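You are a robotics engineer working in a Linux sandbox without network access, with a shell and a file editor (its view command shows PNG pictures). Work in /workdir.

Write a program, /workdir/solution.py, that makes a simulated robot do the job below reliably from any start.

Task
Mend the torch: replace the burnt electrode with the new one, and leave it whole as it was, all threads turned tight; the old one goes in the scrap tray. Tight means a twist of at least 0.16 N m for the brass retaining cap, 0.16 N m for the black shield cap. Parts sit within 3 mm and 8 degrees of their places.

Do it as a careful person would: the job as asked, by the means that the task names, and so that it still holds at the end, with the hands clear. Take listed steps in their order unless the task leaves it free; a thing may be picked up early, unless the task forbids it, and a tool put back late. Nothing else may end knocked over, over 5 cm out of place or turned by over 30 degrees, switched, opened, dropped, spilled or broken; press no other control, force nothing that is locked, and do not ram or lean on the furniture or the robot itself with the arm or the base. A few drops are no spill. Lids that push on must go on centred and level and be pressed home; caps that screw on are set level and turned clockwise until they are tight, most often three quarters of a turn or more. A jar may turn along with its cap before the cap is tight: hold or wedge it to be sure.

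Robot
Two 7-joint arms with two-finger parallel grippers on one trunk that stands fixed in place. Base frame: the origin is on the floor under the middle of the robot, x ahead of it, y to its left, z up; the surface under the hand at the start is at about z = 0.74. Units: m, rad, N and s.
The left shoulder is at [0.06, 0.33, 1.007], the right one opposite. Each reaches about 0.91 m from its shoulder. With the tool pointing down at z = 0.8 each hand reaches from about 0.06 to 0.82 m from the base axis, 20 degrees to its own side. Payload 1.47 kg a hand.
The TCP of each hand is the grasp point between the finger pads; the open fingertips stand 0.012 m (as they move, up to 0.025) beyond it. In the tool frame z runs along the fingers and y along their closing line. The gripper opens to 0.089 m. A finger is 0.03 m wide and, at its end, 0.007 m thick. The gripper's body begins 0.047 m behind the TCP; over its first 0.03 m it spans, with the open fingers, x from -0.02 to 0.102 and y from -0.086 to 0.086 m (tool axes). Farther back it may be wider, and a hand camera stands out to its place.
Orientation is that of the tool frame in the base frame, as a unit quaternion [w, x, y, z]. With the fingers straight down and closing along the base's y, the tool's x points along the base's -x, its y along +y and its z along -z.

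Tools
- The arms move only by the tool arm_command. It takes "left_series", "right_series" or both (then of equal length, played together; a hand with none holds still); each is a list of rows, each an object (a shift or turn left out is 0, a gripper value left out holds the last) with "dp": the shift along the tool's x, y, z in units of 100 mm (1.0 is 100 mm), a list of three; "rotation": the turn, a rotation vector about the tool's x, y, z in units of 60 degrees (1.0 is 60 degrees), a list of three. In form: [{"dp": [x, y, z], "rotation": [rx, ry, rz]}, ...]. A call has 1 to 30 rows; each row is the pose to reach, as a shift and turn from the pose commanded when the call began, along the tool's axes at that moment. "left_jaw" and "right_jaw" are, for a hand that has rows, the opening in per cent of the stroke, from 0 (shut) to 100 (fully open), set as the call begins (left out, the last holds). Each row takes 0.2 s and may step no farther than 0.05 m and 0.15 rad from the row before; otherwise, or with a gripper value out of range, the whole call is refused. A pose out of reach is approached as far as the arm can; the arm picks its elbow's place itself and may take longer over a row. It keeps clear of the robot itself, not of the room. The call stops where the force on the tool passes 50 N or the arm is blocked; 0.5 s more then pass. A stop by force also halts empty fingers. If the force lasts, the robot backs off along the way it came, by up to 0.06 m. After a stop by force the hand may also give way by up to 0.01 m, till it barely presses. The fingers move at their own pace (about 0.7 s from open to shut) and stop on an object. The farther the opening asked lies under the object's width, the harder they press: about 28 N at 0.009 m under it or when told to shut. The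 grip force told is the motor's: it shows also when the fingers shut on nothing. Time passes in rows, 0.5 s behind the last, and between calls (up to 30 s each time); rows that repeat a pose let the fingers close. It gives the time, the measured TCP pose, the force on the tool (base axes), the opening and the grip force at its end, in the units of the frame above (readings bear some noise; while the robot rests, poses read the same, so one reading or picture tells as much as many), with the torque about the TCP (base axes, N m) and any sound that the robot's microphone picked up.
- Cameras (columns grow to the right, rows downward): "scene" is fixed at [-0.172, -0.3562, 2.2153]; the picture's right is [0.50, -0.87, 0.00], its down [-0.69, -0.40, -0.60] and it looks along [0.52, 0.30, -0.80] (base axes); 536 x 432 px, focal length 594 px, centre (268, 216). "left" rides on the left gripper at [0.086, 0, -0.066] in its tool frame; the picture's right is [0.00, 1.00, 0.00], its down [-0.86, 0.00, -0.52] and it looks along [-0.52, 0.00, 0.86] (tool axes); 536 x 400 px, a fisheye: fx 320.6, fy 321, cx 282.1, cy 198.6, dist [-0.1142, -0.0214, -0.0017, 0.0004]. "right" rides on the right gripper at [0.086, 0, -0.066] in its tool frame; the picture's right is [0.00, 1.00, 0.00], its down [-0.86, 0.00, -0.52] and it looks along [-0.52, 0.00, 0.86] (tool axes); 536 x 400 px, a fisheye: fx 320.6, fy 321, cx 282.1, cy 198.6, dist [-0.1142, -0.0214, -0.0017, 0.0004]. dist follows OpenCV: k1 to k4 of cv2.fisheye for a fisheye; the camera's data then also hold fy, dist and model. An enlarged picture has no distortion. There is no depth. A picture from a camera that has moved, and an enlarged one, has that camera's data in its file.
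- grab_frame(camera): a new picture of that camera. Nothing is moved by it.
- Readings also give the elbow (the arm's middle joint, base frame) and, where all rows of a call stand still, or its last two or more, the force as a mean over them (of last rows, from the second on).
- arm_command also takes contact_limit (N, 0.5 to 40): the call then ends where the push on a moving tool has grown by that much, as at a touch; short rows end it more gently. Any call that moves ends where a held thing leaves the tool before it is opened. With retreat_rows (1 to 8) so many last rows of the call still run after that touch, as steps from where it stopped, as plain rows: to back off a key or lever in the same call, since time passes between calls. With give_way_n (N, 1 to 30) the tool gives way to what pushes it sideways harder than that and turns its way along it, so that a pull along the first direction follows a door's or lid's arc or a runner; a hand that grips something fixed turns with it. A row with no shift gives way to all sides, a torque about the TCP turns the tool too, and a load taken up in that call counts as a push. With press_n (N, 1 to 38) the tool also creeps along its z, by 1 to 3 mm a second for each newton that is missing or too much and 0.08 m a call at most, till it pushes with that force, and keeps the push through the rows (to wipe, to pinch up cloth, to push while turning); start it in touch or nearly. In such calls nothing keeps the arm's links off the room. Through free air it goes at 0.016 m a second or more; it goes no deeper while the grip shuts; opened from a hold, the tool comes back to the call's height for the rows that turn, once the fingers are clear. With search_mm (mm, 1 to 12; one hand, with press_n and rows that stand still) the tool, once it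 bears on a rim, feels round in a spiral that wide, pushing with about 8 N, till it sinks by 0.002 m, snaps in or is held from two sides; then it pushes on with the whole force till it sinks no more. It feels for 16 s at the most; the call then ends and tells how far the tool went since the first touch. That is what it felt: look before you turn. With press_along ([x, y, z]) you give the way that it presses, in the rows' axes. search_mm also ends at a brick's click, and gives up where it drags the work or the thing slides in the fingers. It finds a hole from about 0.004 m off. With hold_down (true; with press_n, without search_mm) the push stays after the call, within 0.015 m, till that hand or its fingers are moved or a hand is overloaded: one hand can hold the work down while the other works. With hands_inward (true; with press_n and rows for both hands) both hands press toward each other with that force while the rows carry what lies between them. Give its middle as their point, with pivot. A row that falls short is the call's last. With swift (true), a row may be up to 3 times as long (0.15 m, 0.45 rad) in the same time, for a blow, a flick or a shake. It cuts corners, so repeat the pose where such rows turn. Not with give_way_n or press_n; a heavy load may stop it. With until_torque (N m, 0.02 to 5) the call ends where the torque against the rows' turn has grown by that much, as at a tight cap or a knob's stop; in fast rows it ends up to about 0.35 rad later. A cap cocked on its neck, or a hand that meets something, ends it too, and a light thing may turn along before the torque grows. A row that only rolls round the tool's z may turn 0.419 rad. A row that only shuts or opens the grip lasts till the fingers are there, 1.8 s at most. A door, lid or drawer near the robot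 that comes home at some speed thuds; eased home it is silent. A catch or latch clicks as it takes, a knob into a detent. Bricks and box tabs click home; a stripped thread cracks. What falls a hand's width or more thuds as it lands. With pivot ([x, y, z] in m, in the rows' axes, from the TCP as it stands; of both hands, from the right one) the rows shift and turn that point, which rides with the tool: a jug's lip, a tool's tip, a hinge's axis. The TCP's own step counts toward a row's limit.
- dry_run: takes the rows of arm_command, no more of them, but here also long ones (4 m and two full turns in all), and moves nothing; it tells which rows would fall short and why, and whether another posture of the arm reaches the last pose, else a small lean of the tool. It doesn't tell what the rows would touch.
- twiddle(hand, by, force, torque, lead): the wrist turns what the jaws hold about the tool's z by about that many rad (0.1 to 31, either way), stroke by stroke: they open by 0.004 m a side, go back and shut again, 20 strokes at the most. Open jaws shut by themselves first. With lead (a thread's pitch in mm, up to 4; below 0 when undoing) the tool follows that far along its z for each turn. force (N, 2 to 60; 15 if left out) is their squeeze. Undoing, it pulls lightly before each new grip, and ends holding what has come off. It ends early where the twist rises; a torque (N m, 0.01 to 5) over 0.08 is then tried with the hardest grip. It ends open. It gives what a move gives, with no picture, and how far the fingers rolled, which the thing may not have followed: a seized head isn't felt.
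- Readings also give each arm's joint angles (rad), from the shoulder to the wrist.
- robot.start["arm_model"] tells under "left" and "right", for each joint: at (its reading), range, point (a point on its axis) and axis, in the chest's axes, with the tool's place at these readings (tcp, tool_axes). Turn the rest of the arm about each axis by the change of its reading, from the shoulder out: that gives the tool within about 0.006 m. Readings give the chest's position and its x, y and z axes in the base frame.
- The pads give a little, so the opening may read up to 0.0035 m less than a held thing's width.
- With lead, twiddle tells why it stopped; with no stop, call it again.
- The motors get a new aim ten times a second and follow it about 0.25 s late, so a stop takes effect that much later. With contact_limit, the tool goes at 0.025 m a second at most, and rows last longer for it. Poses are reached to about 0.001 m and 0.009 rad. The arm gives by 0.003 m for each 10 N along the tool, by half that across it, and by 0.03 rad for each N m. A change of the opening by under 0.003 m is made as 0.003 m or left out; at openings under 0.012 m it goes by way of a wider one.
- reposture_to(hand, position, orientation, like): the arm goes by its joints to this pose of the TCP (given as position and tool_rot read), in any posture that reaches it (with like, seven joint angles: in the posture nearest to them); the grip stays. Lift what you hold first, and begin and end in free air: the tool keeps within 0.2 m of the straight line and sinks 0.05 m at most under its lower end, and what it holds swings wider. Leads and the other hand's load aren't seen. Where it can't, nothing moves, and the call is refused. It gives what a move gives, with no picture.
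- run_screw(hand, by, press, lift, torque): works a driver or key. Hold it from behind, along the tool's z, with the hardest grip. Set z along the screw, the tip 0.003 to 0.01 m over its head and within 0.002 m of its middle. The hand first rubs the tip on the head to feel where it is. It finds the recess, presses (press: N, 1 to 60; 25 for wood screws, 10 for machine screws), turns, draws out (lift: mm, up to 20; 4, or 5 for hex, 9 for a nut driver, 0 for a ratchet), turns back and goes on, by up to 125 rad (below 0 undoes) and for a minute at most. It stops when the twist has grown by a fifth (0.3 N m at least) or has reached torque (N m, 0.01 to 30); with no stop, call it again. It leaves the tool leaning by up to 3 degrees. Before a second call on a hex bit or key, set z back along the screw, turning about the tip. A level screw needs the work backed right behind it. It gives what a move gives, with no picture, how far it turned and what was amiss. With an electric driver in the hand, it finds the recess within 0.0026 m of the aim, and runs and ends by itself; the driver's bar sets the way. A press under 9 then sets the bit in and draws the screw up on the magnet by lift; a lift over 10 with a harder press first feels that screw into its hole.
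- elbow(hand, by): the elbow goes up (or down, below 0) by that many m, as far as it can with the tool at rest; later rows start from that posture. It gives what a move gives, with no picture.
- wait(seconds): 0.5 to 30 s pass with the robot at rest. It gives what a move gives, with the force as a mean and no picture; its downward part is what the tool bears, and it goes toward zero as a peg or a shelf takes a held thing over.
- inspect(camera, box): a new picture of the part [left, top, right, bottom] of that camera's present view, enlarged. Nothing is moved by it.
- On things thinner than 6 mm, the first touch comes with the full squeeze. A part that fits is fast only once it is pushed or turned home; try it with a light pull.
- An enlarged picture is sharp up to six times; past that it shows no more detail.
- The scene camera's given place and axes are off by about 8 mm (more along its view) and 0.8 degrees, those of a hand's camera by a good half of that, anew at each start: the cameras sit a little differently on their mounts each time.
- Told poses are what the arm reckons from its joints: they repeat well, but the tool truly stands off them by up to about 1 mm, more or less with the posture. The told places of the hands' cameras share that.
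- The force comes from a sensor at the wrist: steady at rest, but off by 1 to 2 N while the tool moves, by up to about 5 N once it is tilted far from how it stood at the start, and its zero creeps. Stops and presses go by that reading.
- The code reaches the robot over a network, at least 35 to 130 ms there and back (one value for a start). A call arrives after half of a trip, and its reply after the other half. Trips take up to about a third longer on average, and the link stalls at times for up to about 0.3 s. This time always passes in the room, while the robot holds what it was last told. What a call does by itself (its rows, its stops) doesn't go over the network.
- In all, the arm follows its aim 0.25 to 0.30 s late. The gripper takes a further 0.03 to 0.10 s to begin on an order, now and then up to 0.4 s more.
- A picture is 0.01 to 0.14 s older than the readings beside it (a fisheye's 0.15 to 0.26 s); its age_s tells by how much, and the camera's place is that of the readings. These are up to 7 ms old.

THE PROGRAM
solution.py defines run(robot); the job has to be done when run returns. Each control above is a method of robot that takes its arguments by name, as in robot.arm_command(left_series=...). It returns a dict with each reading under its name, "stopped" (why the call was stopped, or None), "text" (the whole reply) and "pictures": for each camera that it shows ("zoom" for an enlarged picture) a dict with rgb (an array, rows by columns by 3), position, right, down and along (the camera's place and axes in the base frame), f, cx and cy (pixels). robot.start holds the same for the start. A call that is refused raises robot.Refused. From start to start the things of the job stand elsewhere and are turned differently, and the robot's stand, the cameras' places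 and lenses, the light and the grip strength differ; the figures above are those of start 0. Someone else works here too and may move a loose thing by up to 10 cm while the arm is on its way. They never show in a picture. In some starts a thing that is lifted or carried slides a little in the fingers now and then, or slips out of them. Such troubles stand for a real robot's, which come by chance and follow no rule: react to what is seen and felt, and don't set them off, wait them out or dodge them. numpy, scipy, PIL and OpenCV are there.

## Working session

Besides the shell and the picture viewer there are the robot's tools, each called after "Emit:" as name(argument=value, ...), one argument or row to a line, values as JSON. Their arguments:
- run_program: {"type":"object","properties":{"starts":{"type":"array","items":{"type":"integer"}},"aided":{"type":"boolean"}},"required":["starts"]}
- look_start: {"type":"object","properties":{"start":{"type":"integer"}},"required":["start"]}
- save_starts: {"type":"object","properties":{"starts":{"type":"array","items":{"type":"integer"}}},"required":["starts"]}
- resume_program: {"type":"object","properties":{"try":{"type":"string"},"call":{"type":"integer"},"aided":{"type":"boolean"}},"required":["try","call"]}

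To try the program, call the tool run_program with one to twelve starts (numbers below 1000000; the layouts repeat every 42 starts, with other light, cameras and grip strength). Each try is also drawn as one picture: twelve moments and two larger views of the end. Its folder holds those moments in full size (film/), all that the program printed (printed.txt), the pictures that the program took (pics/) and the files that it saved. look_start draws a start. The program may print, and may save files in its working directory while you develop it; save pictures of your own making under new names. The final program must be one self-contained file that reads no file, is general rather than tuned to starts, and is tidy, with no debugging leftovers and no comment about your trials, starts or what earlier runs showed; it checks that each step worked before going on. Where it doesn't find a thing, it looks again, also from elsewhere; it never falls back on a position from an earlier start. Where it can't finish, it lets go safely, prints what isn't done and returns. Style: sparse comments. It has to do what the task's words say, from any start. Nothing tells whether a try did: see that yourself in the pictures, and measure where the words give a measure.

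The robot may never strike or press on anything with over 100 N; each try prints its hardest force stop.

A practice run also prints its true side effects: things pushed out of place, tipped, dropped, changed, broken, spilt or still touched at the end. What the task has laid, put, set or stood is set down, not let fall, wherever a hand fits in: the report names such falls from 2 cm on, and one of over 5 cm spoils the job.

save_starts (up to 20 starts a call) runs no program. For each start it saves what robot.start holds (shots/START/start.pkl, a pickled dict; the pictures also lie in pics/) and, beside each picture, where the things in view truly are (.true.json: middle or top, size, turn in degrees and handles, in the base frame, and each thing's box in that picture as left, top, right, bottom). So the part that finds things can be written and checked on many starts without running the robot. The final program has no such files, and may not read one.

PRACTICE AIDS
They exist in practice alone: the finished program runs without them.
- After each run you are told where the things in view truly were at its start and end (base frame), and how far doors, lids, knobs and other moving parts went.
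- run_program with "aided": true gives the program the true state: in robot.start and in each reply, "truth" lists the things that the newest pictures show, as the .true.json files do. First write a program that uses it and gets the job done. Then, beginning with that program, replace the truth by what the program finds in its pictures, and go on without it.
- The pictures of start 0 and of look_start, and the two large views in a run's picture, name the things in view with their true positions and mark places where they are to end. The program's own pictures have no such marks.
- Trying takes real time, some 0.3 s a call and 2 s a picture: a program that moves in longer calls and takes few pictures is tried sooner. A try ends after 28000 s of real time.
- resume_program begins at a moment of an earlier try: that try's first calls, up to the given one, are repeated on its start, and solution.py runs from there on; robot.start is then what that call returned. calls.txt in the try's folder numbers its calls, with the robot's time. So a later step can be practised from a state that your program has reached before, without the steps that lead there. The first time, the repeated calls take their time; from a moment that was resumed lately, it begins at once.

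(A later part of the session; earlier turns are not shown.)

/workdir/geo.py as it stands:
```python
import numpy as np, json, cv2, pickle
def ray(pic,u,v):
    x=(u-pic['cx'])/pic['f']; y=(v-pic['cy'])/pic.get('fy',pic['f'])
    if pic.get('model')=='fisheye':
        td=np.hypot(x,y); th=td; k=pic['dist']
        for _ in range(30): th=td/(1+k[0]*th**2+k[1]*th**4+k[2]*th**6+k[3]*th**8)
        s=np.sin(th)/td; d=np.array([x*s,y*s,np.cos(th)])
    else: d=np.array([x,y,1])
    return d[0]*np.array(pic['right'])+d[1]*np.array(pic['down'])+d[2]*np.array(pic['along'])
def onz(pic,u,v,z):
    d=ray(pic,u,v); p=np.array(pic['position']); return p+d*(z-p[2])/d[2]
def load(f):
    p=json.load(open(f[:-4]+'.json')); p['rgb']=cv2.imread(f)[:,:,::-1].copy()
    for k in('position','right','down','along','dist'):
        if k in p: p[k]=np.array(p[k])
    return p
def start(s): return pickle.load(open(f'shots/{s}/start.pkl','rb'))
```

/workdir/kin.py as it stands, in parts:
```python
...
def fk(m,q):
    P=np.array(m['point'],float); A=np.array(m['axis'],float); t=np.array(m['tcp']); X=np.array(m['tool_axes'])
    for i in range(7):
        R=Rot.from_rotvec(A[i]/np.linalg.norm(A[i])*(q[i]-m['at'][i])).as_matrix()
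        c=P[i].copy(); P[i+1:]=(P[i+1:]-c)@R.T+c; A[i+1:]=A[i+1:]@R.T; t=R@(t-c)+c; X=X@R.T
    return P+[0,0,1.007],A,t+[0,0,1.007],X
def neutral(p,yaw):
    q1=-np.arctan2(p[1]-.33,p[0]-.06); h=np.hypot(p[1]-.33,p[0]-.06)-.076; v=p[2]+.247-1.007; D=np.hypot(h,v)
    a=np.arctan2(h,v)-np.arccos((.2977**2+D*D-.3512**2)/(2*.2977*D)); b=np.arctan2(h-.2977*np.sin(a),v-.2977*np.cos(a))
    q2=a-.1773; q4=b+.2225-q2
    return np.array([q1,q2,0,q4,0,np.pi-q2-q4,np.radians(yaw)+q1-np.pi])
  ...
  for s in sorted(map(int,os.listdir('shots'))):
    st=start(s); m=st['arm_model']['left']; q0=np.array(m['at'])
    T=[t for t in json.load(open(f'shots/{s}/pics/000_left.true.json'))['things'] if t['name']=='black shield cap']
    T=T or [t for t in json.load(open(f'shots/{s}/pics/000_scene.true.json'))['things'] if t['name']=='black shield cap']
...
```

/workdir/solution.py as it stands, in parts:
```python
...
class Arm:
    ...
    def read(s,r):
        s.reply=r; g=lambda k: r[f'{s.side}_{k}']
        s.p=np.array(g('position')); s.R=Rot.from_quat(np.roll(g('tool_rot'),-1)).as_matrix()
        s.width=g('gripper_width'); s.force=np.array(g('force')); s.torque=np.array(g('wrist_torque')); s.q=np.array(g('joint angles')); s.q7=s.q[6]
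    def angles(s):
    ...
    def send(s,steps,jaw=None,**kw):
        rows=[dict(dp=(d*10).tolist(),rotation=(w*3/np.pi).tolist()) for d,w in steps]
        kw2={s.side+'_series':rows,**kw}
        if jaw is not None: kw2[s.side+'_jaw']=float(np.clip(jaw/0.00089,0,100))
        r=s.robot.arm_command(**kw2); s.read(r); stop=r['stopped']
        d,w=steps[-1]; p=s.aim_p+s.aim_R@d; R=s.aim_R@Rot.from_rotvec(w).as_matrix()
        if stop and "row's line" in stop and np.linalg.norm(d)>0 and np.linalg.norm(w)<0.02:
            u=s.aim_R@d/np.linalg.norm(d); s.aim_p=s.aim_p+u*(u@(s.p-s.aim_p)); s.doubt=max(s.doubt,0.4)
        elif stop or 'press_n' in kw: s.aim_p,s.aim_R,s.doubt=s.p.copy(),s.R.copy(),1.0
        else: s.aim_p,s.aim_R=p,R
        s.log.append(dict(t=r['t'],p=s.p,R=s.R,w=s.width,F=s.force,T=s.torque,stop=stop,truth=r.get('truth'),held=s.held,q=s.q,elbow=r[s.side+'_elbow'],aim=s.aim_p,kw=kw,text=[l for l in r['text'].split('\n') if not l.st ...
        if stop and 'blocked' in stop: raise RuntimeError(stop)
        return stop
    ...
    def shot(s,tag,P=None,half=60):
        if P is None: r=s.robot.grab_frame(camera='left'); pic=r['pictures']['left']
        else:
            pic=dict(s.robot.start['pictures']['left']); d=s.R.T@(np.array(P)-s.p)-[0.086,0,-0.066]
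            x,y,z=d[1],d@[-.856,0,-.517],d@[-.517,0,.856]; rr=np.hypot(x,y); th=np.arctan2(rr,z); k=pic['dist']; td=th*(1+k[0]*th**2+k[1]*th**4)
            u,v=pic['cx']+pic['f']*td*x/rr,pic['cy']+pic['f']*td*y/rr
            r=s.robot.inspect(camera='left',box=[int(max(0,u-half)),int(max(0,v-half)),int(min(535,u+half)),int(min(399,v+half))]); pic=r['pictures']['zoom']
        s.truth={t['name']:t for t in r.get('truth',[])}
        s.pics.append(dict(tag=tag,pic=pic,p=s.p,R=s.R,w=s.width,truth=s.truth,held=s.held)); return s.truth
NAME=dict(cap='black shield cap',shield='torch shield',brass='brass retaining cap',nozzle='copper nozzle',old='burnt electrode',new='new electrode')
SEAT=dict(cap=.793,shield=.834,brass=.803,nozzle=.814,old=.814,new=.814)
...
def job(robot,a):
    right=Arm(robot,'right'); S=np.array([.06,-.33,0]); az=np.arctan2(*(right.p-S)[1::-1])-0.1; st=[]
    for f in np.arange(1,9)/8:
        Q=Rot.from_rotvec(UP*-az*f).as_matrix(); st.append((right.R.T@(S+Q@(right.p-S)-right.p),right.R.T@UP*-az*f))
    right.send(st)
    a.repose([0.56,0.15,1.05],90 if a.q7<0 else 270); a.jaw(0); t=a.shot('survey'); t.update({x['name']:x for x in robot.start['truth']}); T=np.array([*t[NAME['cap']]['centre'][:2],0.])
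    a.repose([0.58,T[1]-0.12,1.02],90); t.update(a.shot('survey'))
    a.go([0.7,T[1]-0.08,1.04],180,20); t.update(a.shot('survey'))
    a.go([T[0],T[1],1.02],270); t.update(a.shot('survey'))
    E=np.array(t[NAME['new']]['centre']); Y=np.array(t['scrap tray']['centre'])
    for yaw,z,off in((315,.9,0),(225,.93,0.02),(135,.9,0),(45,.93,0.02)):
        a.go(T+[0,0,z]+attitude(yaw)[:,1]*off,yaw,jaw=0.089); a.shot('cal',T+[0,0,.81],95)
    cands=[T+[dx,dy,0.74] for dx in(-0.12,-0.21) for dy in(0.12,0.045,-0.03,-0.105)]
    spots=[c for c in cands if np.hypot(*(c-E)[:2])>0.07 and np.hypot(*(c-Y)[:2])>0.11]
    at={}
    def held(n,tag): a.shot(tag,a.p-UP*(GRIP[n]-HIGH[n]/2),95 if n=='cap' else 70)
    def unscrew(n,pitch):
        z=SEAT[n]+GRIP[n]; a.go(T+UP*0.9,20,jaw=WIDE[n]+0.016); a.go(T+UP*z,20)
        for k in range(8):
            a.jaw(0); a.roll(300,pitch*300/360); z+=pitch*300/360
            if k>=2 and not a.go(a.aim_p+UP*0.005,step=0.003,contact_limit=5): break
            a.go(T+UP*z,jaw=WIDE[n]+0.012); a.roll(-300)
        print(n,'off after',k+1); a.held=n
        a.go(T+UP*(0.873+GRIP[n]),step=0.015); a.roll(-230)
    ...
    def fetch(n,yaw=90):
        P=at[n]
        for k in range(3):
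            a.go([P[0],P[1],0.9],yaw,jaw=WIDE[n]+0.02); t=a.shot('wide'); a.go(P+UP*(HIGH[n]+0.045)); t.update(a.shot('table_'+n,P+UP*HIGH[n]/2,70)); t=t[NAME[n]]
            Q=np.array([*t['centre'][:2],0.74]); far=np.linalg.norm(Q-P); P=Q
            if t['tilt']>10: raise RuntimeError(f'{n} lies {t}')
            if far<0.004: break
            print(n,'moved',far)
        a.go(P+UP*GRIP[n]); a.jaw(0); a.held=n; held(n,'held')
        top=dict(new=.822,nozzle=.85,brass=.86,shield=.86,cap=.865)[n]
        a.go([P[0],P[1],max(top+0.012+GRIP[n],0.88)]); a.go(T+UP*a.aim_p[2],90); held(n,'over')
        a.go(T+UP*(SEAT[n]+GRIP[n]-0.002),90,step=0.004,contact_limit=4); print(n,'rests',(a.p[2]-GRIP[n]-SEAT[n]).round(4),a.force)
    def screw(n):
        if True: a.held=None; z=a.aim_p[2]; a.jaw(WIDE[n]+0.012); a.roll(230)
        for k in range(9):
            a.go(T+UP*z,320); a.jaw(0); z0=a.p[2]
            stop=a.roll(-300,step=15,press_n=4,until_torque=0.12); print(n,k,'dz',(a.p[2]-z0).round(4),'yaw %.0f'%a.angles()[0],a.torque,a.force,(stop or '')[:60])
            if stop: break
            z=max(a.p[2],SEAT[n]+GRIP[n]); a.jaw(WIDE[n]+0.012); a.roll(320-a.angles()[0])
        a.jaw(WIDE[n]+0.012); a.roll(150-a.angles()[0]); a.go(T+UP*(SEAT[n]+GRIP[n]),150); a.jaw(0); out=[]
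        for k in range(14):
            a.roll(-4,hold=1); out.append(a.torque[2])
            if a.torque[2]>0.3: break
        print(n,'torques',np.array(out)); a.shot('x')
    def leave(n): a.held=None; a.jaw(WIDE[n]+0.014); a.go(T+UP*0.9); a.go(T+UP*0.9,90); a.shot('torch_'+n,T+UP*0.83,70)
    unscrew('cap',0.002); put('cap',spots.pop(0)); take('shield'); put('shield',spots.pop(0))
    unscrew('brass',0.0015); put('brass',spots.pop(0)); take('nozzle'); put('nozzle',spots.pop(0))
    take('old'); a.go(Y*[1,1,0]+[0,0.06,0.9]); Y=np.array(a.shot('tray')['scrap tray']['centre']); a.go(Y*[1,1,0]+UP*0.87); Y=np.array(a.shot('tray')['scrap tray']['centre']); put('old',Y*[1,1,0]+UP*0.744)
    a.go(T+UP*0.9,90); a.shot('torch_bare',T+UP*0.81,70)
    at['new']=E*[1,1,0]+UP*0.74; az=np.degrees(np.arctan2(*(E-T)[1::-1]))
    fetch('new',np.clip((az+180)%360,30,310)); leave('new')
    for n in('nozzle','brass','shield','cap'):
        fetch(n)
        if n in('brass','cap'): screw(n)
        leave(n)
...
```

View /workdir/v/a.png

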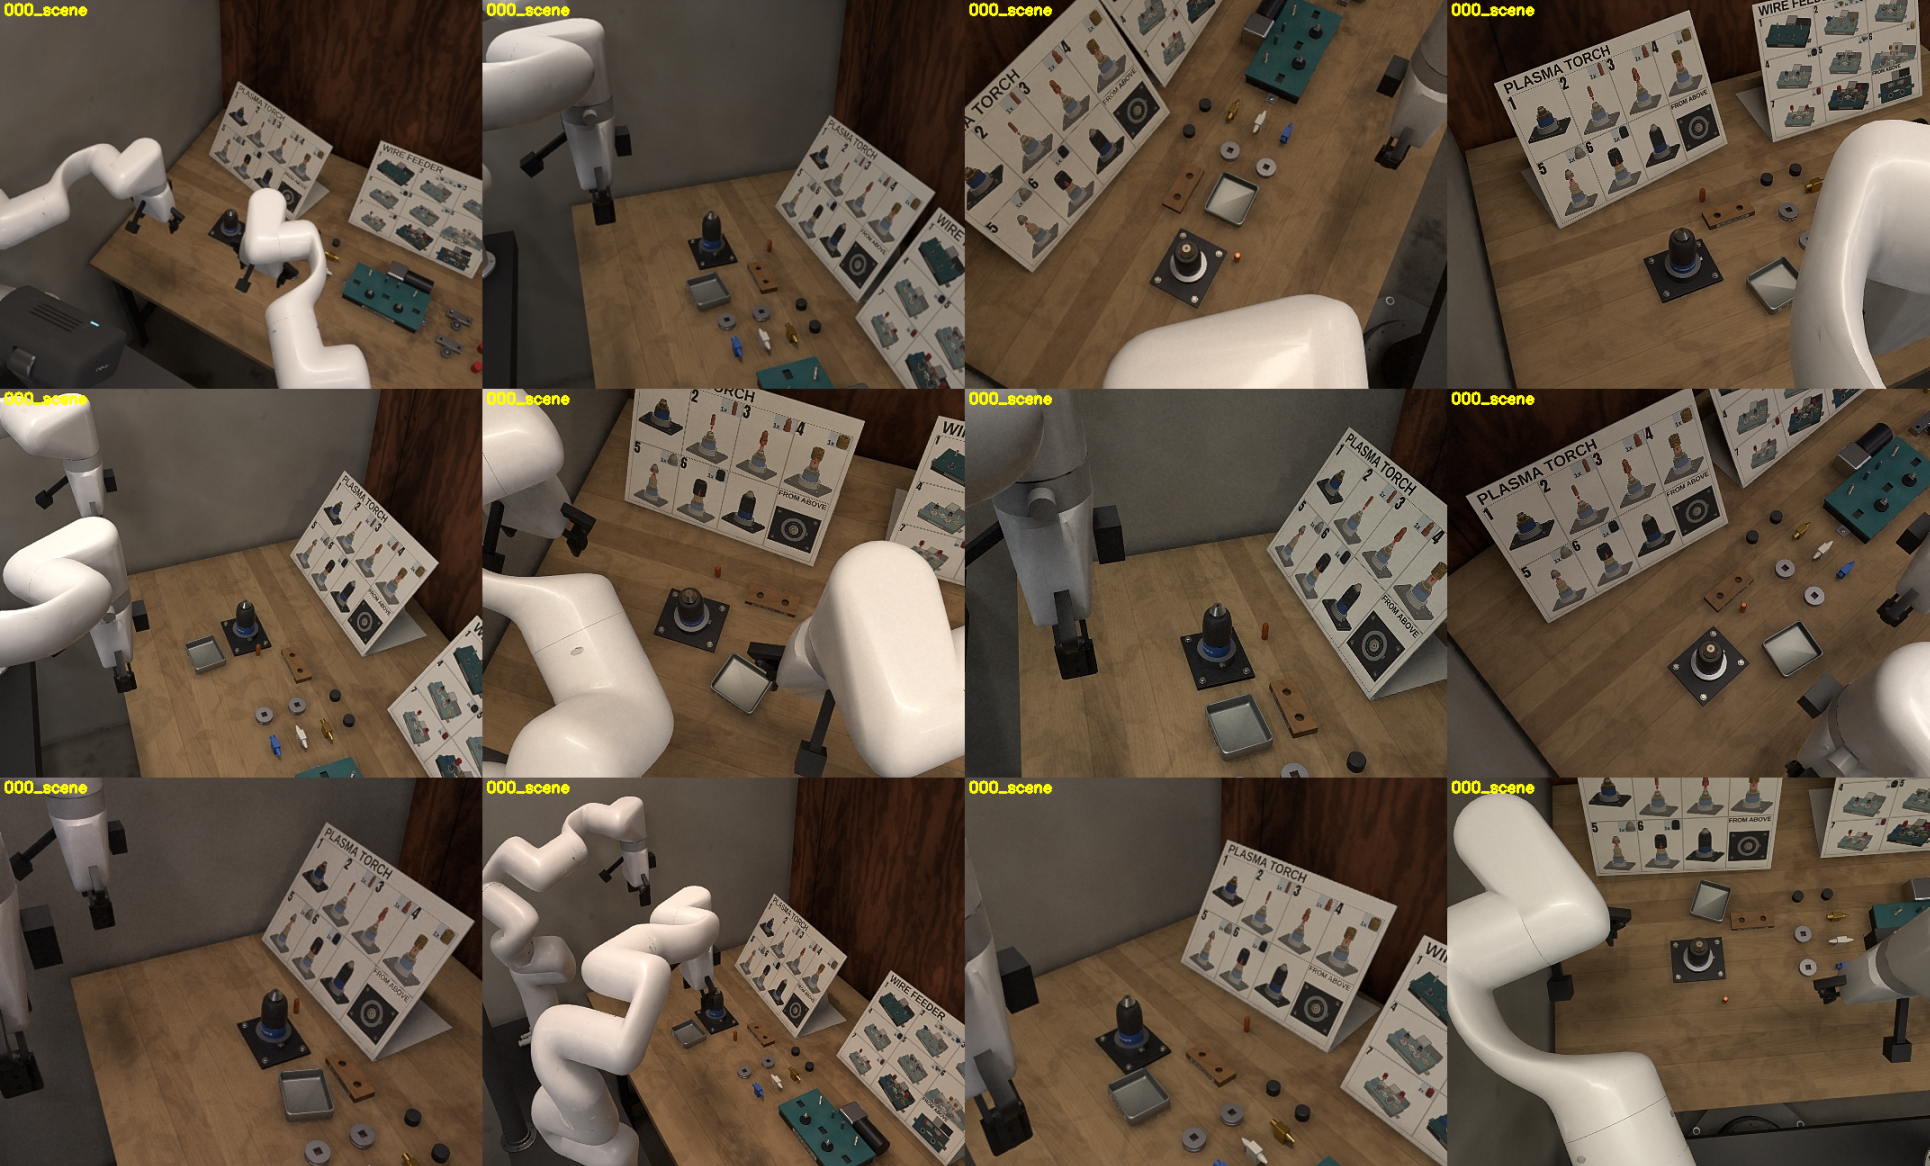

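```bash
cd /workdir && cat > motion.py <<'E'
import cv2
import numpy as np
from scipy.spatial.transform import Rotation

UP = np.array([0.0, 0.0, 1.0])
STROKE = 0.089


class Trouble(Exception):
    """The job cannot go on."""


def unit(v):
    return v / np.maximum(np.linalg.norm(v, axis=-1, keepdims=True), 1e-12)


def spin(rotvec):
    return cv2.Rodrigues(np.asarray(rotvec, float))[0]


def rotvec(matrix):
    return Rotation.from_matrix(matrix).as_rotvec()


def attitude(yaw, lean=0.0):
    """Tool axes. At yaw 0 the camera faces away from the robot; lean tips the fingers to the camera's side."""
    return spin(UP * np.radians(yaw)) @ spin([0, np.radians(lean), 0]) @ np.diag([-1.0, 1.0, -1.0])


class Arm:
    def __init__(self, robot, side):
        self.robot, self.side = robot, side
        self.model = robot.start["arm_model"][side]
        self.chest = np.array(robot.start["chest position"])
        self.shoulder = self.chest + self.model["point"][0]
        self.wall = self.shoulder[1] + 0.165
        self.read(robot.start)
        self.aim_p, self.aim_R, self.doubt = self.p.copy(), self.R.copy(), 1.0

    def read(self, reply):
        def own(name):
            return np.array(reply[f"{self.side}_{name}"])

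        self.p, self.R = own("position"), Rotation.from_quat(np.roll(own("tool_rot"), -1)).as_matrix()
        self.width, self.q = float(own("gripper_width")), own("joint angles")
        self.force, self.torque = own("force"), own("wrist_torque")
        self.reply = reply  # DEV

    def angles(self):
        """Commanded yaw, unwrapped by the wrist joint, and lean."""
        R = self.aim_R
        guess = 180 + np.degrees(self.q[6] - self.q[0] - self.q[2])
        yaw = np.degrees(np.arctan2(-R[0, 1], R[1, 1]))
        return guess + (yaw - guess + 180) % 360 - 180, np.degrees(np.arctan2(R[2, 0], -R[2, 2]))

    def chain(self, q):
        """Joint points with the TCP last, tool axes and Jacobian at the joint angles q."""
        points = self.chest + np.vstack([self.model["point"], self.model["tcp"]])
        axes = np.vstack([self.model["axis"], self.model["tool_axes"]])
        for i in range(7):
            turn = spin(unit(axes[i]) * (q[i] - self.model["at"][i]))
            points[i + 1:] = (points[i + 1:] - points[i]) @ turn.T + points[i]
            axes[i + 1:] = axes[i + 1:] @ turn.T
        return points, axes[7:].T, np.vstack([np.cross(axes[:7], points[7] - points[:7]).T, axes[:7].T])

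    def track(self, q, p, R):
        for _ in range(3):
            points, axes, J = self.chain(q)
            error = np.r_[p - points[7], rotvec(R @ axes.T)]
            q = q + J.T @ np.linalg.solve(J @ J.T + 1e-5 * np.eye(6), error)
        return q, points, np.linalg.norm(error)

    def rehearse(self, q, poses):
        """Whether the arm, moving its joints least, gets through the poses within reach and clear of the wall."""
        low, high = np.array(self.model["range"]).T
        allowed = max(self.wall - 0.165, self.chain(q)[0][3, 1] + 0.003)
        for p, R in poses:
            q, points, error = self.track(q, p, R)
            if error > 0.003 or q[3] < 0.65 or min((q - low).min(), (high - q).min()) < 0.08:
                return False
            if points[3, 1] > allowed or points[4:, 1].max() > self.wall - 0.11:
                return False
        return True

    def posture_for(self, poses):
        """Joint angles at the present pose from which the poses can be followed, or None."""
        if self.rehearse(self.q, poses):
            return self.q
        for way in (-1, 1):
            q = self.q
            for step in range(1, 13):
                points, _, J = self.chain(q)
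                idle = np.linalg.svd(J)[2][-1]
                idle *= way * np.sign(self.chain(q + 0.01 * idle)[0][3, 1] - points[3, 1])
                q, points, _ = self.track(q + 0.12 * idle, self.aim_p, self.aim_R)
                if way > 0 and points[3, 1] > self.wall - 0.165 or points[3, 1] < self.shoulder[1] - 0.2:
                    break
                if step % 3 == 0 and self.rehearse(q, poses):
                    return q
        return None

    def line(self, *stops, step=0.045):
        """Poses from the commanded one through stops given as (position, yaw, lean)."""
        p0, (yaw0, lean0), poses = self.aim_p, self.angles(), []
        for p, yaw, lean in stops:
            count = int(np.ceil(max(np.linalg.norm(p - p0) / step, np.hypot(yaw - yaw0, lean - lean0) / 7.2, 1)))
            for f in np.arange(1, count + 1) / count:
                poses.append((p0 + (p - p0) * f, attitude(yaw0 + (yaw - yaw0) * f, lean0 + (lean - lean0) * f)))
            p0, yaw0, lean0 = p, yaw, lean
        return poses

    def send(self, steps, jaw=None, **options):
        rows = [{"dp": (shift * 10).tolist(), "rotation": (turn * 3 / np.pi).tolist()} for shift, turn in steps]
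        if jaw is not None:
            options[self.side + "_jaw"] = float(np.clip(100 * jaw / STROKE, 0, 100))
        reply = self.robot.arm_command(**{self.side + "_series": rows}, **options)
        self.read(reply)
        stop, (shift, turn) = reply["stopped"], steps[-1]
        if stop and "row's line" in stop and shift.any() and np.linalg.norm(turn) < 0.02:
            way = unit(self.aim_R @ shift)
            self.aim_p, self.doubt = self.aim_p + way * (way @ (self.p - self.aim_p)), max(self.doubt, 0.4)
        elif stop or "press_n" in options:
            self.aim_p, self.aim_R, self.doubt = self.p.copy(), self.R.copy(), 1.0
        else:
            self.aim_p, self.aim_R = self.aim_p + self.aim_R @ shift, self.aim_R @ spin(turn)
        LOG(self, reply, options)  # DEV
        if stop and "blocked" in stop:
            raise Trouble("the arm is blocked")
        return stop

    def go(self, p, yaw=None, lean=None, jaw=None, step=0.045, **options):
        """Move on a straight line. Returns why the move was stopped, or None."""
        yaw0, lean0 = self.angles()
        stop = (np.asarray(p, float), yaw0 if yaw is None else yaw, lean0 if lean is None else lean)
        poses = self.line(stop, step=step)
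        while poses:
            batch, poses = poses[:22], poses[22:]
            if not poses and not options:
                batch += batch[-1:] * 2
            back = self.aim_R.T
            stopped = self.send([(back @ (q - self.aim_p), rotvec(back @ R)) for q, R in batch], jaw, **options)
            if stopped:
                return stopped
        # Rows count from the commanded pose, which isn't told: keep an estimate of it.
        if not options and np.linalg.norm(self.p - self.aim_p) < 0.003:
            gain = self.doubt / (self.doubt + 1)
            self.doubt = self.doubt * (1 - gain) + 0.01
            self.aim_p = self.aim_p + gain * (self.p - self.aim_p)
            self.aim_R = spin(gain * rotvec(self.R @ self.aim_R.T)) @ self.aim_R
        return None

    def repose(self, p, R, like):
        quaternion = np.roll(Rotation.from_matrix(R).as_quat(), 1)
        reply = self.robot.reposture_to(hand=self.side, position=p.tolist(), orientation=quaternion.tolist(),
                                        like=np.asarray(like).tolist())
        self.read(reply)
        LOG(self, reply, {"like": like})  # DEV
        if reply["stopped"] or np.linalg.norm(self.p - p) > 0.005:
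            self.aim_p, self.aim_R, self.doubt = self.p.copy(), self.R.copy(), 1.0
        else:
            self.aim_p, self.aim_R, self.doubt = p.copy(), R, 0.3

    def travel(self, p, yaw, lean=0.0, jaw=None, then=()):
        """Move through free air, first swinging the elbow if this move or those that follow need it."""
        like = self.posture_for(self.line((p, yaw, lean), *then))
        if like is None:
            raise Trouble("a place is out of reach")
        if like is not self.q:
            self.repose(self.aim_p, self.aim_R, like)
        return self.go(p, yaw, lean, jaw)

    def jaw(self, opening):
        return self.send([(np.zeros(3), np.zeros(3))], opening)

    def roll(self, degrees, rise=0.0, step=23.0, **options):
        count = max(int(np.ceil(abs(degrees) / step)), 1)
        shares = np.arange(1, count + 1) / count
        return self.send([(-UP * rise * f, -UP * np.radians(degrees) * f) for f in shares], **options)
E
cat > devhead.py <<'E'
import pickle
REC=dict(log=[],pics=[],truth={},held=None)
def LOG(s,r,kw):
    REC['log'].append(dict(t=r['t'],p=s.p,R=s.R,w=s.width,F=s.force,T=s.torque,stop=r['stopped'],held=REC['held'],q=s.q,elbow=r[s.side+'_elbow'],aim=s.aim_p,kw=kw,text=[l for l in r['text'].split('\n') if not l.startswith(('left','right','chest','t:','stopped'))]))
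def PIC(s,tag,r,pic):
    t={x['name']:x for x in r.get('truth',[])}; REC['truth'].update(t)
    REC['pics'].append(dict(tag=tag,pic=pic,p=s.p,R=s.R,w=s.width,truth=t,held=REC['held'],n=len(REC['log']),t=r['t'])); return t
def SAVE(): pickle.dump(REC,open('data.pkl','wb'))
E
cat > gather.py <<'E'
np.set_printoptions(precision=4, suppress=True, linewidth=200)
NAME=dict(cap='black shield cap',shield='torch shield',brass='brass retaining cap',nozzle='copper nozzle',old='burnt electrode',new='new electrode')
SEAT=dict(cap=.793,shield=.834,brass=.803,nozzle=.814,old=.814,new=.814)
GRIP=dict(cap=.033,shield=.027,brass=.031,nozzle=.044,old=.039,new=.039)
HIGH=dict(cap=.054,shield=.031,brass=.031,nozzle=.046,old=.036,new=.036)
WIDE=dict(cap=.048,shield=.033,brass=.034,nozzle=.02,old=.012,new=.012)
class Lost(Exception): pass
def job(robot,a):
    def shot(tag,P=None,half=60):
        if P is None: r=robot.grab_frame(camera='left'); pic=r['pictures']['left']
        else:
            pic=dict(robot.start['pictures']['left']); d=a.R.T@(np.array(P)-a.p)-[0.086,0,-0.066]
            x,y,z=d[1],d@[-.856,0,-.517],d@[-.517,0,.856]; rr=np.hypot(x,y); th=np.arctan2(rr,z); k=pic['dist']; td=th*(1+k[0]*th**2+k[1]*th**4)
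            u,v=pic['cx']+pic['f']*td*x/rr,pic['cy']+pic['f']*td*y/rr
            r=robot.inspect(camera='left',box=[int(max(0,u-half)),int(max(0,v-half)),int(min(535,u+half)),int(min(399,v+half))]); pic=r['pictures']['zoom']
        return PIC(a,tag,r,pic)
    a.shot=shot
    PIC(a,'start',robot.start,robot.start['pictures']['left'])
    right=Arm(robot,'right'); S=right.shoulder; az=np.arctan2(*(right.p-S)[1::-1])+0.6; st=[]
    for f in np.arange(1,15)/14:
        st.append((right.R.T@(S+spin(UP*-az*f)@(right.p-S)-right.p),right.R.T@UP*-az*f))
    right.send(st)
    y0=90 if a.q[6]<0 else 270
    a.repose(np.array([0.56,0.15,1.05]),attitude(y0),[.345,.2,0,1.8,0,1.1,np.radians(y0)+.345-np.pi]); a.jaw(0); shot('survey')
    a.travel(np.array([0.58,0.15,1.0]),180,28); shot('survey'); t=REC['truth']
    T=np.array([*t[NAME['cap']]['centre'][:2],0.]); a.wall=T[1]+.335
    a.travel(T+[0.04,-0.18,0.97],170,28); shot('survey')
    a.travel(T+[-0.08,-0.12,0.99],90,15); shot('survey')
    for yaw,z,off in((45,.9,0),(135,.93,0.02),(225,.9,0),(315,.93,0.02)):
        a.travel(T+[0,0,z]+attitude(yaw)[:,1]*off,yaw,jaw=0.04); shot('ring'); shot('cal',T+[0,0,.81],95)
    E=np.array(t[NAME['new']]['centre']); Y=np.array(t['scrap tray']['centre'])
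    cands=[T+[dx,dy,0.74] for dx,dy in((-.11,.11),(-.11,.035),(-.11,-.04),(-.03,.125),(-.11,-.115),(-.185,.0),(-.185,.075),(-.185,-.075),(.045,.125),(-.185,.15))]
    spots=[c for c in cands if np.hypot(*(c-E)[:2])>0.07 and np.hypot(*(c-Y)[:2])>0.11]
    at={}; Z=0.91
    def look(n,tag,P,half=70):
        x=shot(tag,P,half).get(NAME[n]); return x
    def held(n,tag):
        x=look(n,tag,a.p+a.R[:,2]*(GRIP[n]-HIGH[n]/2),95 if n=='cap' else 70)
        if a.width<WIDE[n]-0.006: raise Lost(n)
        if x:
            d=a.R.T@(np.array(x['centre'])-a.p)-[0,0,GRIP[n]-HIGH[n]/2]
            if np.abs(d).max()>0.0018 or x['tilt']>1: print('SLID',n,tag,len(REC['pics'])-1,d,x['tilt'],a.width)
    def unscrew(n,pitch=0.0015):
        z=SEAT[n]+GRIP[n]; a.travel(T+UP*Z,20,jaw=WIDE[n]+0.016); a.go(T+UP*z)
        for k in range(8):
            a.jaw(0); a.roll(300,pitch*300/360); z+=pitch*300/360
            if k>=2 and not a.go(a.aim_p+UP*0.005,step=0.003,contact_limit=5): break
            a.go(T+UP*z,jaw=WIDE[n]+0.012); a.roll(-300)
        if k!=3: print(n,'off after',k+1)
        REC['held']=n; a.go(T+UP*Z,step=0.015); held(n,'held'); a.roll(-230)
    def take(n):
        a.travel(T+UP*Z,90,jaw=WIDE[n]+0.016); shot('torch_'+n,T+UP*0.83,70); a.go(T+UP*(SEAT[n]+GRIP[n])); a.jaw(0); REC['held']=n
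        a.go(T+UP*Z,step=0.015)
    def put(n,P,yaw=90,lean=0):
        held(n,'held'); a.travel(np.array([P[0],P[1],Z]),yaw,lean); shot('spot'); held(n,'held'); a.go(P+UP*(GRIP[n]+0.015))
        a.go(P+UP*(GRIP[n]-0.015),step=0.004,contact_limit=3); held(n,'down'); REC['held']=None; a.jaw(WIDE[n]+0.014)
        a.go(P+UP*(HIGH[n]+0.045)); shot('table_'+n,P+UP*HIGH[n]/2,70); a.go([P[0],P[1],Z]); at[n]=P
    def pick(n,yaw=90,lean=0):
        P=at[n]
        for k in range(4):
            a.go([*a.aim_p[:2],Z]); a.travel(np.array([P[0],P[1],Z]),yaw,lean,jaw=WIDE[n]+0.02); t=shot('wide'); t=t.get(NAME[n]) or REC['truth'][NAME[n]]
            if t['tilt']>10: raise Lost(f'{n} lies {t}')
            Q=np.array([*t['centre'][:2],0.74]); far=np.linalg.norm(Q-P); P=Q
            if far>0.004: print('MOVED',n,'wide',far); continue
            for h,tag in((HIGH[n]+0.045,'table_'),(GRIP[n],'between_')):
                a.go(P+UP*h); t=look(n,tag+n,P+UP*HIGH[n]/2) or shot('wide')[NAME[n]]; Q=np.array([*t['centre'][:2],0.74]); far=np.linalg.norm(Q-P); P=Q
                if far>0.004: print('MOVED',n,tag,far); break
            else: break
        a.jaw(0); REC['held']=n; held(n,'held'); a.go([P[0],P[1],Z],step=0.03)
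    def fetch(n,yaw=90):
        pick(n,yaw); held(n,'held'); a.travel(T+UP*Z,90); held(n,'over')
        a.go(T+UP*(SEAT[n]+GRIP[n]-0.002),step=0.004,contact_limit=4); print(n,'rests',(a.p[2]-GRIP[n]-SEAT[n]).round(4),a.force); held(n,'in')
    def screw(n):
        REC['held']=None; z=a.aim_p[2]; a.jaw(WIDE[n]+0.012); a.roll(230)
        for k in range(9):
            a.go(T+UP*z,320,0); a.jaw(0); z0=a.p[2]
            stop=a.roll(-300,step=15,press_n=4,until_torque=0.12)
            if stop: break
            z=max(a.p[2],SEAT[n]+GRIP[n]); a.jaw(WIDE[n]+0.012); a.roll(320-a.angles()[0])
        print(n,k,'yaw %.0f'%a.angles()[0],a.torque,(stop or '')[:60])
        a.jaw(WIDE[n]+0.012); a.roll(150-a.angles()[0]); a.go(T+UP*(SEAT[n]+GRIP[n]),150,0); a.jaw(0); out=[]
        for k in range(12):
            a.roll(-2); out.append(a.torque[2])
            if a.torque[2]>0.27: break
        print(n,'torques',np.array(out))
    def leave(n): REC['held']=None; a.jaw(WIDE[n]+0.014); a.go(T+UP*Z); a.go(T+UP*Z,90); shot('torch_'+n,T+UP*0.83,70)
    unscrew('cap'); put('cap',spots.pop(0)); take('shield'); put('shield',spots.pop(0))
    unscrew('brass'); put('brass',spots.pop(0)); take('nozzle'); put('nozzle',spots.pop(0))
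    take('old')
    for k in range(3):
        a.travel(Y*[1,1,0]+[0,0,Z+.03],90); Q=np.array(shot('tray')['scrap tray']['centre']); far=np.linalg.norm(Q-Y); Y=Q
        if far<.004: break
        print('MOVED tray',far)
    put('old',Y*[1,1,0]+UP*0.744)
    a.travel(T+UP*Z,90); shot('torch_bare',T+UP*0.81,70)
    at['new']=E*[1,1,0]+UP*0.74; az=np.degrees(np.arctan2(*(E-T)[1::-1])); yaw=np.clip((az+180)%360,30,310)
    if a.posture_for(a.line((at['new']*[1,1,0]+UP*Z,yaw,0))) is None:
        yaw=180+np.degrees(np.arctan2(*(E-a.shoulder)[1::-1]))
        lean=next(l for l in(20,30,40,50,55) if a.posture_for(a.line((at['new']*[1,1,0]+UP*Z,yaw,l),(at['new']+UP*.039,yaw,l))) is not None); print('lean',lean)
        pick('new',yaw,lean); put('new',spots.pop(0),180,lean); yaw=90
    fetch('new',yaw); leave('new')
    for n in('nozzle','brass','shield','cap'):
        fetch(n)
        if n in('brass','cap'): screw(n)
        leave(n)
def run(robot):
    a=Arm(robot,'left')
    try: job(robot,a)
    except Exception as e:
        print('FAIL',repr(e),len(REC['log'])); a.shot('fail')
        try:
            P=a.aim_p.copy(); a.go([P[0],P[1],0.97]); a.travel(np.array([P[0]+.02,P[1],0.97]),170,28); a.shot('fail'); a.travel(np.array([P[0],P[1]-.05,0.97]),90,15); a.shot('fail')
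            print([(n,x['centre'],x['tilt']) for n,x in REC['truth'].items() if n in NAME.values()])
        except Exception as e: print(repr(e))
    for i,l in enumerate(REC['log']):
        x=[t for t in l['text'] if 'heard' in t or 'leant' in t]
        if x or 'left the tool' in (l['stop'] or ''): print(i,l['t'],l['p'],l['held'],x,l['stop'])
    print('reposes',sum('like' in l['kw'] for l in REC['log']),'elbow max',max(l['elbow'][1] for l in REC['log'][2:]))
    SAVE()
E
cat devhead.py motion.py gather.py > solution.py
python3 - <<'E'
import sys; sys.path.insert(0,'/workdir')
import solution as S, numpy as np, time
from geo import start
class R: start=start(17)
a=S.Arm(R,'left'); print(a.angles(), a.chain(a.q)[0][-1],a.p)
from kin import neutral
for yaw in (20,90,180,320):
    a.q=neutral([.6,.16,.91],yaw); a.aim_p=np.array([.6,.16,.91]); a.aim_R=S.attitude(yaw); print(a.angles())
for P in([.44,.27,.91],[.34,.28,.91],[.3,.35,.91],[.75,.1,.91],[.78,.1,.91]):
    a.q=neutral([.6,.16,.91],90); a.aim_R=S.attitude(90); t=time.time(); print(P,a.posture_for(a.line((np.array(P),90,0))),time.time()-t)
for l in(30,40,45,50,55,60):
    print(l,a.posture_for(a.line((np.array([.904,.157,.91]),168,l),(np.array([.904,.157,.779]),168,l))))
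E
```

```text
(np.float64(359.8855230703866), np.float64(-0.11447692961329094)) [0.3536 0.2986 1.1065] [0.3537 0.2989 1.1068]
(np.float64(20.0), np.float64(0.0))
(np.float64(90.0), np.float64(0.0))
(np.float64(180.0), np.float64(0.0))
(np.float64(320.0), np.float64(0.0))
[0.44, 0.27, 0.91] [ 0.086  0.38   0.254  1.724 -0.108  1.051 -1.195] 0.03965163230895996
[0.34, 0.28, 0.91] [ 0.086  0.38   0.254  1.724 -0.108  1.051 -1.195] 0.06428909301757812
[0.3, 0.35, 0.91] [ 0.086  0.38   0.254  1.724 -0.108  1.051 -1.195] 0.06534028053283691
[0.75, 0.1, 0.91] None 0.08005023002624512
[0.78, 0.1, 0.91] None 0.0880887508392334
30 None
40 None
45 [ 0.305  0.369  0.     1.725  0.     1.047 -1.266]
50 [ 0.305  0.369  0.     1.725  0.     1.047 -1.266]
55 [ 0.305  0.369  0.     1.725  0.     1.047 -1.266]
60 [ 0.305  0.369  0.     1.725  0.     1.047 -1.266]
```

Emit:
run_program(
  starts=[100,101,102,103],
  aided=true,
)

```text
start 100: the program crashed; ended at 8 s after 5 calls; force stops 0; side effects: none; picture: runs/020_start100/film.png
truly, at the start (base frame, m): new electrode middle [0.717, 0.25, 0.758], turned 50.0 degrees; torch shield middle [0.7, 0.16, 0.85], turned -90.0 degrees; black shield cap middle [0.7, 0.16, 0.82], turned -90.0 degrees; plasma scrap top [0.61, 0.01, 0.744], turned -116.0 degrees
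truly, at the end (base frame, m): new electrode middle [0.717, 0.25, 0.758], turned 50.0 degrees; torch shield middle [0.7, 0.16, 0.85], turned -90.0 degrees; black shield cap middle [0.7, 0.16, 0.82], turned -90.0 degrees; plasma scrap top [0.61, 0.01, 0.744], turned -116.0 degrees; scrap tray middle [0.61, 0.01, 0.752], turned -116.0 degrees; drive roll middle [0.66, -0.088, 0.747], turned -90.0 degrees; drive roll middle [0.74, -0.088, 0.747], turned -90.0 degrees; leaflet middle [0.921, 0.234, 0.873], turned -86.0 degrees; blue wire guide middle [0.655, -0.174, 0.755], turned -90.0 degrees
FAIL KeyError('t') 3
Traceback (most recent call last):
  File "solution.py", line 294, in run
    try: job(robot,a)
         ~~~^^^^^^^^^
  File "solution.py", line 210, in job
    a.repose(np.array([0.56,0.15,1.05]),attitude(y0),[.345,.2,0,1.8,0,1.1,np.radians(y0)+.345-np.pi]); a.jaw(0); shot('survey')
                                                                                                                 ~~~~^^^^^^^^^^
  File "solution.py", line 202, in shot
    return PIC(a,tag,r,pic)
  File "solution.py", line 7, in PIC
    REC['pics'].append(dict(tag=tag,pic=pic,p=s.p,R=s.R,w=s.width,truth=t,held=REC['held'],n=len(REC['log']),t=r['t'])); return t
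                                                                                                               ~^^^^^
KeyError: 't'

During handling of the above exception, another exception occurred:

Traceback (most recent call last):
  File "solution.py", line 296, in run
    print('FAIL',repr(e),len(REC['log'])); a.shot('fail')
                                           ~~~~~~^^^^^^^^
  File "solution.py", line 202, in shot
    return PIC(a,tag,r,pic)
  File "solution.py", line 7, in PIC
    REC['pics'].append(dict(tag=tag,pic=pic,p=s.p,R=s.R,w=s.width,truth=t,held=REC['held'],n=len(REC['log']),t=r['t'])); return t
                                                                                                               ~^^^^^
KeyError: 't'

start 101: the program crashed; ended at 8 s after 5 calls; force stops 0; side effects: none; picture: runs/020_start101/film.png
truly, at the start (base frame, m): new electrode middle [0.697, 0.182, 0.758], turned 82.0 degrees; torch shield middle [0.6, 0.16, 0.85], turned -90.0 degrees; black shield cap middle [0.6, 0.16, 0.82], turned -90.0 degrees; plasma scrap top [0.589, 0.01, 0.744], turned -87.0 degrees; blue wire guide middle [0.555, -0.174, 0.755], turned -90.0 degrees; drive roll middle [0.56, -0.088, 0.747], turned -90.0 degrees; scrap tray middle [0.589, 0.01, 0.752], turned -87.0 degrees; white wire guide middle [0.615, -0.17, 0.755], turned -90.0 degrees
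truly, at the end (base frame, m): new electrode middle [0.697, 0.182, 0.758], turned 82.0 degrees; torch shield middle [0.6, 0.16, 0.85], turned -90.0 degrees; black shield cap middle [0.6, 0.16, 0.82], turned -90.0 degrees; plasma scrap top [0.589, 0.01, 0.744], turned -87.0 degrees; scrap tray middle [0.589, 0.01, 0.752], turned -87.0 degrees; drive roll middle [0.56, -0.088, 0.747], turned -90.0 degrees; drive roll middle [0.64, -0.088, 0.747], turned -90.0 degrees; leaflet middle [0.898, 0.22, 0.873], turned -88.0 degrees; pressure arm middle [0.568, -0.582, 0.752], turned -90.0 degrees; black roll knob middle [0.735, -0.09, 0.749], turned -90.0 degrees; blue wire guide middle [0.555, -0.174, 0.755], turned -90.0 degrees; white wire guide middle [0.615, -0.17, 0.755], turned -90.0 degrees; brass wire guide middle [0.675, -0.172, 0.755], turned -90.0 degrees
FAIL KeyError('t') 3
Traceback (most recent call last):
  File "solution.py", line 294, in run
    try: job(robot,a)
         ~~~^^^^^^^^^
  File "solution.py", line 210, in job
    a.repose(np.array([0.56,0.15,1.05]),attitude(y0),[.345,.2,0,1.8,0,1.1,np.radians(y0)+.345-np.pi]); a.jaw(0); shot('survey')
                                                                                                                 ~~~~^^^^^^^^^^
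  File "solution.py", line 202, in shot
    return PIC(a,tag,r,pic)
  File "solution.py", line 7, in PIC
    REC['pics'].append(dict(tag=tag,pic=pic,p=s.p,R=s.R,w=s.width,truth=t,held=REC['held'],n=len(REC['log']),t=r['t'])); return t
                                                                                                               ~^^^^^
KeyError: 't'

During handling of the above exception, another exception occurred:

Traceback (most recent call last):
  File "solution.py", line 296, in run
    print('FAIL',repr(e),len(REC['log'])); a.shot('fail')
                                           ~~~~~~^^^^^^^^
  File "solution.py", line 202, in shot
    return PIC(a,tag,r,pic)
  File "solution.py", line 7, in PIC
    REC['pics'].append(dict(tag=tag,pic=pic,p=s.p,R=s.R,w=s.width,truth=t,held=REC['held'],n=len(REC['log']),t=r['t'])); return t
                                                                                                               ~^^^^^
KeyError: 't'

start 102: the program crashed; ended at 7 s after 5 calls; force stops 0; side effects: none; picture: runs/020_start102/film.png
truly, at the start (base frame, m): new electrode middle [0.664, 0.149, 0.758], turned 70.0 degrees; torch shield middle [0.65, 0.26, 0.85], turned -90.0 degrees; black shield cap middle [0.65, 0.26, 0.82], turned -90.0 degrees; plasma scrap top [0.583, 0.109, 0.744], turned 87.0 degrees; blue wire guide middle [0.605, -0.074, 0.755], turned -90.0 degrees; drive roll middle [0.61, 0.012, 0.747], turned -90.0 degrees; white wire guide middle [0.665, -0.07, 0.755], turned -90.0 degrees; scrap tray middle [0.583, 0.109, 0.752], turned 87.0 degrees; drive roll middle [0.69, 0.012, 0.747], turned -90.0 degrees; brass wire guide middle [0.725, -0.073, 0.755], turned -90.0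 degrees; black roll knob middle [0.785, -0.06, 0.749], turned -90.0 degrees; black roll knob middle [0.785, 0.01, 0.749], turned -90.0 degrees
truly, at the end (base frame, m): new electrode middle [0.664, 0.149, 0.758], turned 70.0 degrees; torch shield middle [0.65, 0.26, 0.85], turned -90.0 degrees; black shield cap middle [0.65, 0.26, 0.82], turned -90.0 degrees; plasma scrap top [0.583, 0.109, 0.744], turned 87.0 degrees; scrap tray middle [0.583, 0.109, 0.752], turned 87.0 degrees; drive roll middle [0.61, 0.012, 0.747], turned -90.0 degrees; pressure arm middle [0.618, -0.482, 0.752], turned -90.0 degrees; drive roll middle [0.69, 0.012, 0.747], turned -90.0 degrees; blue wire guide middle [0.605, -0.074, 0.755], turned -90.0 degrees; white wire guide middle [0.665, -0.07, 0.755], turned -90.0 degrees; black roll knob middle [0.785, 0.01, 0.749], turned -90.0 degrees; brass wire guide middle [0.725, -0.073, 0.755], turned -90.0 degrees; pressure arm middle [0.713, -0.482, 0.752], turned -90.0 degrees; black roll knob middle [0.785, -0.06, 0.749], turned -90.0 degrees
FAIL KeyError('t') 3
Traceback (most recent call last):
  File "solution.py", line 294, in run
    try: job(robot,a)
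         ~~~^^^^^^^^^
  File "solution.py", line 210, in job
    a.repose(np.array([0.56,0.15,1.05]),attitude(y0),[.345,.2,0,1.8,0,1.1,np.radians(y0)+.345-np.pi]); a.jaw(0); shot('survey')
                                                                                                                 ~~~~^^^^^^^^^^
  File "solution.py", line 202, in shot
    return PIC(a,tag,r,pic)
  File "solution.py", line 7, in PIC
    REC['pics'].append(dict(tag=tag,pic=pic,p=s.p,R=s.R,w=s.width,truth=t,held=REC['held'],n=len(REC['log']),t=r['t'])); return t
                                                                                                               ~^^^^^
KeyError: 't'

During handling of the above exception, another exception occurred:

Traceback (most recent call last):
  File "solution.py", line 296, in run
    print('FAIL',repr(e),len(REC['log'])); a.shot('fail')
                                           ~~~~~~^^^^^^^^
  File "solution.py", line 202, in shot
    return PIC(a,tag,r,pic)
  File "solution.py", line 7, in PIC
    REC['pics'].append(dict(tag=tag,pic=pic,p=s.p,R=s.R,w=s.width,truth=t,held=REC['held'],n=len(REC['log']),t=r['t'])); return t
                                                                                                               ~^^^^^
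KeyError: 't'

start 103: the program crashed; ended at 8 s after 5 calls; force stops 0; side effects: none; picture: runs/020_start103/film.png
truly, at the start (base frame, m): new electrode middle [0.586, 0.035, 0.758], turned -152.0 degrees; torch shield middle [0.55, 0.16, 0.85], turned -90.0 degrees; black shield cap middle [0.55, 0.16, 0.82], turned -90.0 degrees; plasma scrap top [0.465, 0.024, 0.744], turned -102.0 degrees; blue wire guide middle [0.505, -0.174, 0.755], turned -90.0 degrees; drive roll middle [0.51, -0.088, 0.747], turned -90.0 degrees; scrap tray middle [0.465, 0.024, 0.752], turned -102.0 degrees; white wire guide middle [0.565, -0.17, 0.755], turned -90.0 degrees; drive roll middle [0.59, -0.088, 0.747], turned -90.0 degrees; brass wire guide middle [0.625, -0.172, 0.755], turned -90.0 degrees; black roll knob middle [0.685, -0.09, 0.749], turned -90.0 degrees; black roll knob middle [0.685, -0.16, 0.749], turned -90.0 degrees
truly, at the end (base frame, m): new electrode middle [0.586, 0.035, 0.758], turned -152.0 degrees; torch shield middle [0.55, 0.16, 0.85], turned -90.0 degrees; black shield cap middle [0.55, 0.16, 0.82], turned -90.0 degrees; plasma scrap top [0.465, 0.024, 0.744], turned -102.0 degrees; scrap tray middle [0.465, 0.024, 0.752], turned -102.0 degrees; pressure arm middle [0.518, -0.582, 0.752], turned -90.0 degrees; leaflet middle [0.876, 0.111, 0.873], turned -100.0 degrees; drive roll middle [0.59, -0.088, 0.747], turned -90.0 degrees; drive roll middle [0.51, -0.088, 0.747], turned -90.0 degrees; pressure arm middle [0.613, -0.582, 0.752], turned -90.0 degrees; black roll knob middle [0.685, -0.09, 0.749], turned -90.0 degrees; white wire guide middle [0.565, -0.17, 0.755], turned -90.0 degrees; blue wire guide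 middle [0.505, -0.174, 0.755], turned -90.0 degrees; brass wire guide middle [0.625, -0.172, 0.755], turned -90.0 degrees; black roll knob middle [0.685, -0.16, 0.749], turned -90.0 degrees
FAIL KeyError('t') 3
Traceback (most recent call last):
  File "solution.py", line 294, in run
    try: job(robot,a)
         ~~~^^^^^^^^^
  File "solution.py", line 210, in job
    a.repose(np.array([0.56,0.15,1.05]),attitude(y0),[.345,.2,0,1.8,0,1.1,np.radians(y0)+.345-np.pi]); a.jaw(0); shot('survey')
                                                                                                                 ~~~~^^^^^^^^^^
  File "solution.py", line 202, in shot
    return PIC(a,tag,r,pic)
  File "solution.py", line 7, in PIC
    REC['pics'].append(dict(tag=tag,pic=pic,p=s.p,R=s.R,w=s.width,truth=t,held=REC['held'],n=len(REC['log']),t=r['t'])); return t
                                                                                                               ~^^^^^
KeyError: 't'

During handling of the above exception, another exception occurred:

Traceback (most recent call last):
  File "solution.py", line 296, in run
    print('FAIL',repr(e),len(REC['log'])); a.shot('fail')
                                           ~~~~~~^^^^^^^^
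  File "solution.py", line 202, in shot
    return PIC(a,tag,r,pic)
  File "solution.py", line 7, in PIC
    REC['pics'].append(dict(tag=tag,pic=pic,p=s.p,R=s.R,w=s.width,truth=t,held=REC['held'],n=len(REC['log']),t=r['t'])); return t
                                                                                                               ~^^^^^
KeyError: 't'
```

```bash
cd /workdir && sed -i "s/n=len(REC\['log'\]),t=r\['t'\]))/n=len(REC['log'])))/" devhead.py && cat devhead.py motion.py gather.py > solution.py && grep -c "r\['t'\]" solution.py
```

```text
1
```

Emit:
run_program(
  starts=[103],
  aided=true,
)

```text
start 103: the program ran to its end; ended at 417 s after 292 calls; force stops 0; side effects: none; picture: runs/021_start103/film.png
truly, at the start (base frame, m): new electrode middle [0.586, 0.035, 0.758], turned -152.0 degrees; torch shield middle [0.55, 0.16, 0.85], turned -90.0 degrees; black shield cap middle [0.55, 0.16, 0.82], turned -90.0 degrees; plasma scrap top [0.465, 0.024, 0.744], turned -102.0 degrees; blue wire guide middle [0.505, -0.174, 0.755], turned -90.0 degrees; drive roll middle [0.51, -0.088, 0.747], turned -90.0 degrees; scrap tray middle [0.465, 0.024, 0.752], turned -102.0 degrees; white wire guide middle [0.565, -0.17, 0.755], turned -90.0 degrees; drive roll middle [0.59, -0.088, 0.747], turned -90.0 degrees; brass wire guide middle [0.625, -0.172, 0.755], turned -90.0 degrees; black roll knob middle [0.685, -0.09, 0.749], turned -90.0 degrees; black roll knob middle [0.685, -0.16, 0.749], turned -90.0 degrees
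truly, at the end (base frame, m): copper nozzle middle [0.55, 0.16, 0.837], turned -85.0 degrees; torch shield middle [0.55, 0.16, 0.85], turned -90.0 degrees; brass retaining cap middle [0.55, 0.16, 0.819], turned 152.0 degrees; black shield cap middle [0.55, 0.16, 0.82], turned 166.0 degrees; burnt electrode middle [0.465, 0.025, 0.762], turned -90.0 degrees; plasma scrap top [0.465, 0.024, 0.744], turned -102.0 degrees; scrap tray middle [0.465, 0.024, 0.752], turned -102.0 degrees; drive roll middle [0.59, -0.088, 0.747], turned -90.0 degrees; drive roll middle [0.51, -0.088, 0.747], turned -90.0 degrees; black roll knob middle [0.685, -0.09, 0.749], turned -90.0 degrees; leaflet middle [0.876, 0.111, 0.873], turned -100.0 degrees; pressure arm middle [0.518, -0.582, 0.752], turned -90.0 degrees; white wire guide middle [0.565, -0.17, 0.755], turned -90.0 degrees; blue wire guide middle [0.505, -0.174, 0.755], turned -90.0 degrees; brass wire guide middle [0.625, -0.172, 0.755], turned -90.0 degrees; black roll knob middle [0.685, -0.16, 0.749], turned -90.0 degrees
new rests -0.0002 [0.2 0.4 1.1]
nozzle rests 0.0008 [0.3 0.5 0.5]
brass rests 0.0085 [-0.6  0.7 -0.6]
brass 3 yaw 139 [-0.07  0.   -0.17] stopped in row 14 (left hand): the torque grew by the amount
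brass torques [0.29]
shield rests 0.0003 [0.9 0.4 0.4]
cap rests 0.0051 [1.  0.1 0.5]
cap 3 yaw 159 [ 0.03 -0.02 -0.13] stopped in row 12 (left hand): the torque grew by the amount
cap torques [0.17 0.18 0.21 0.22 0.25 0.27 0.29]
reposes 3 elbow max 0.334
```

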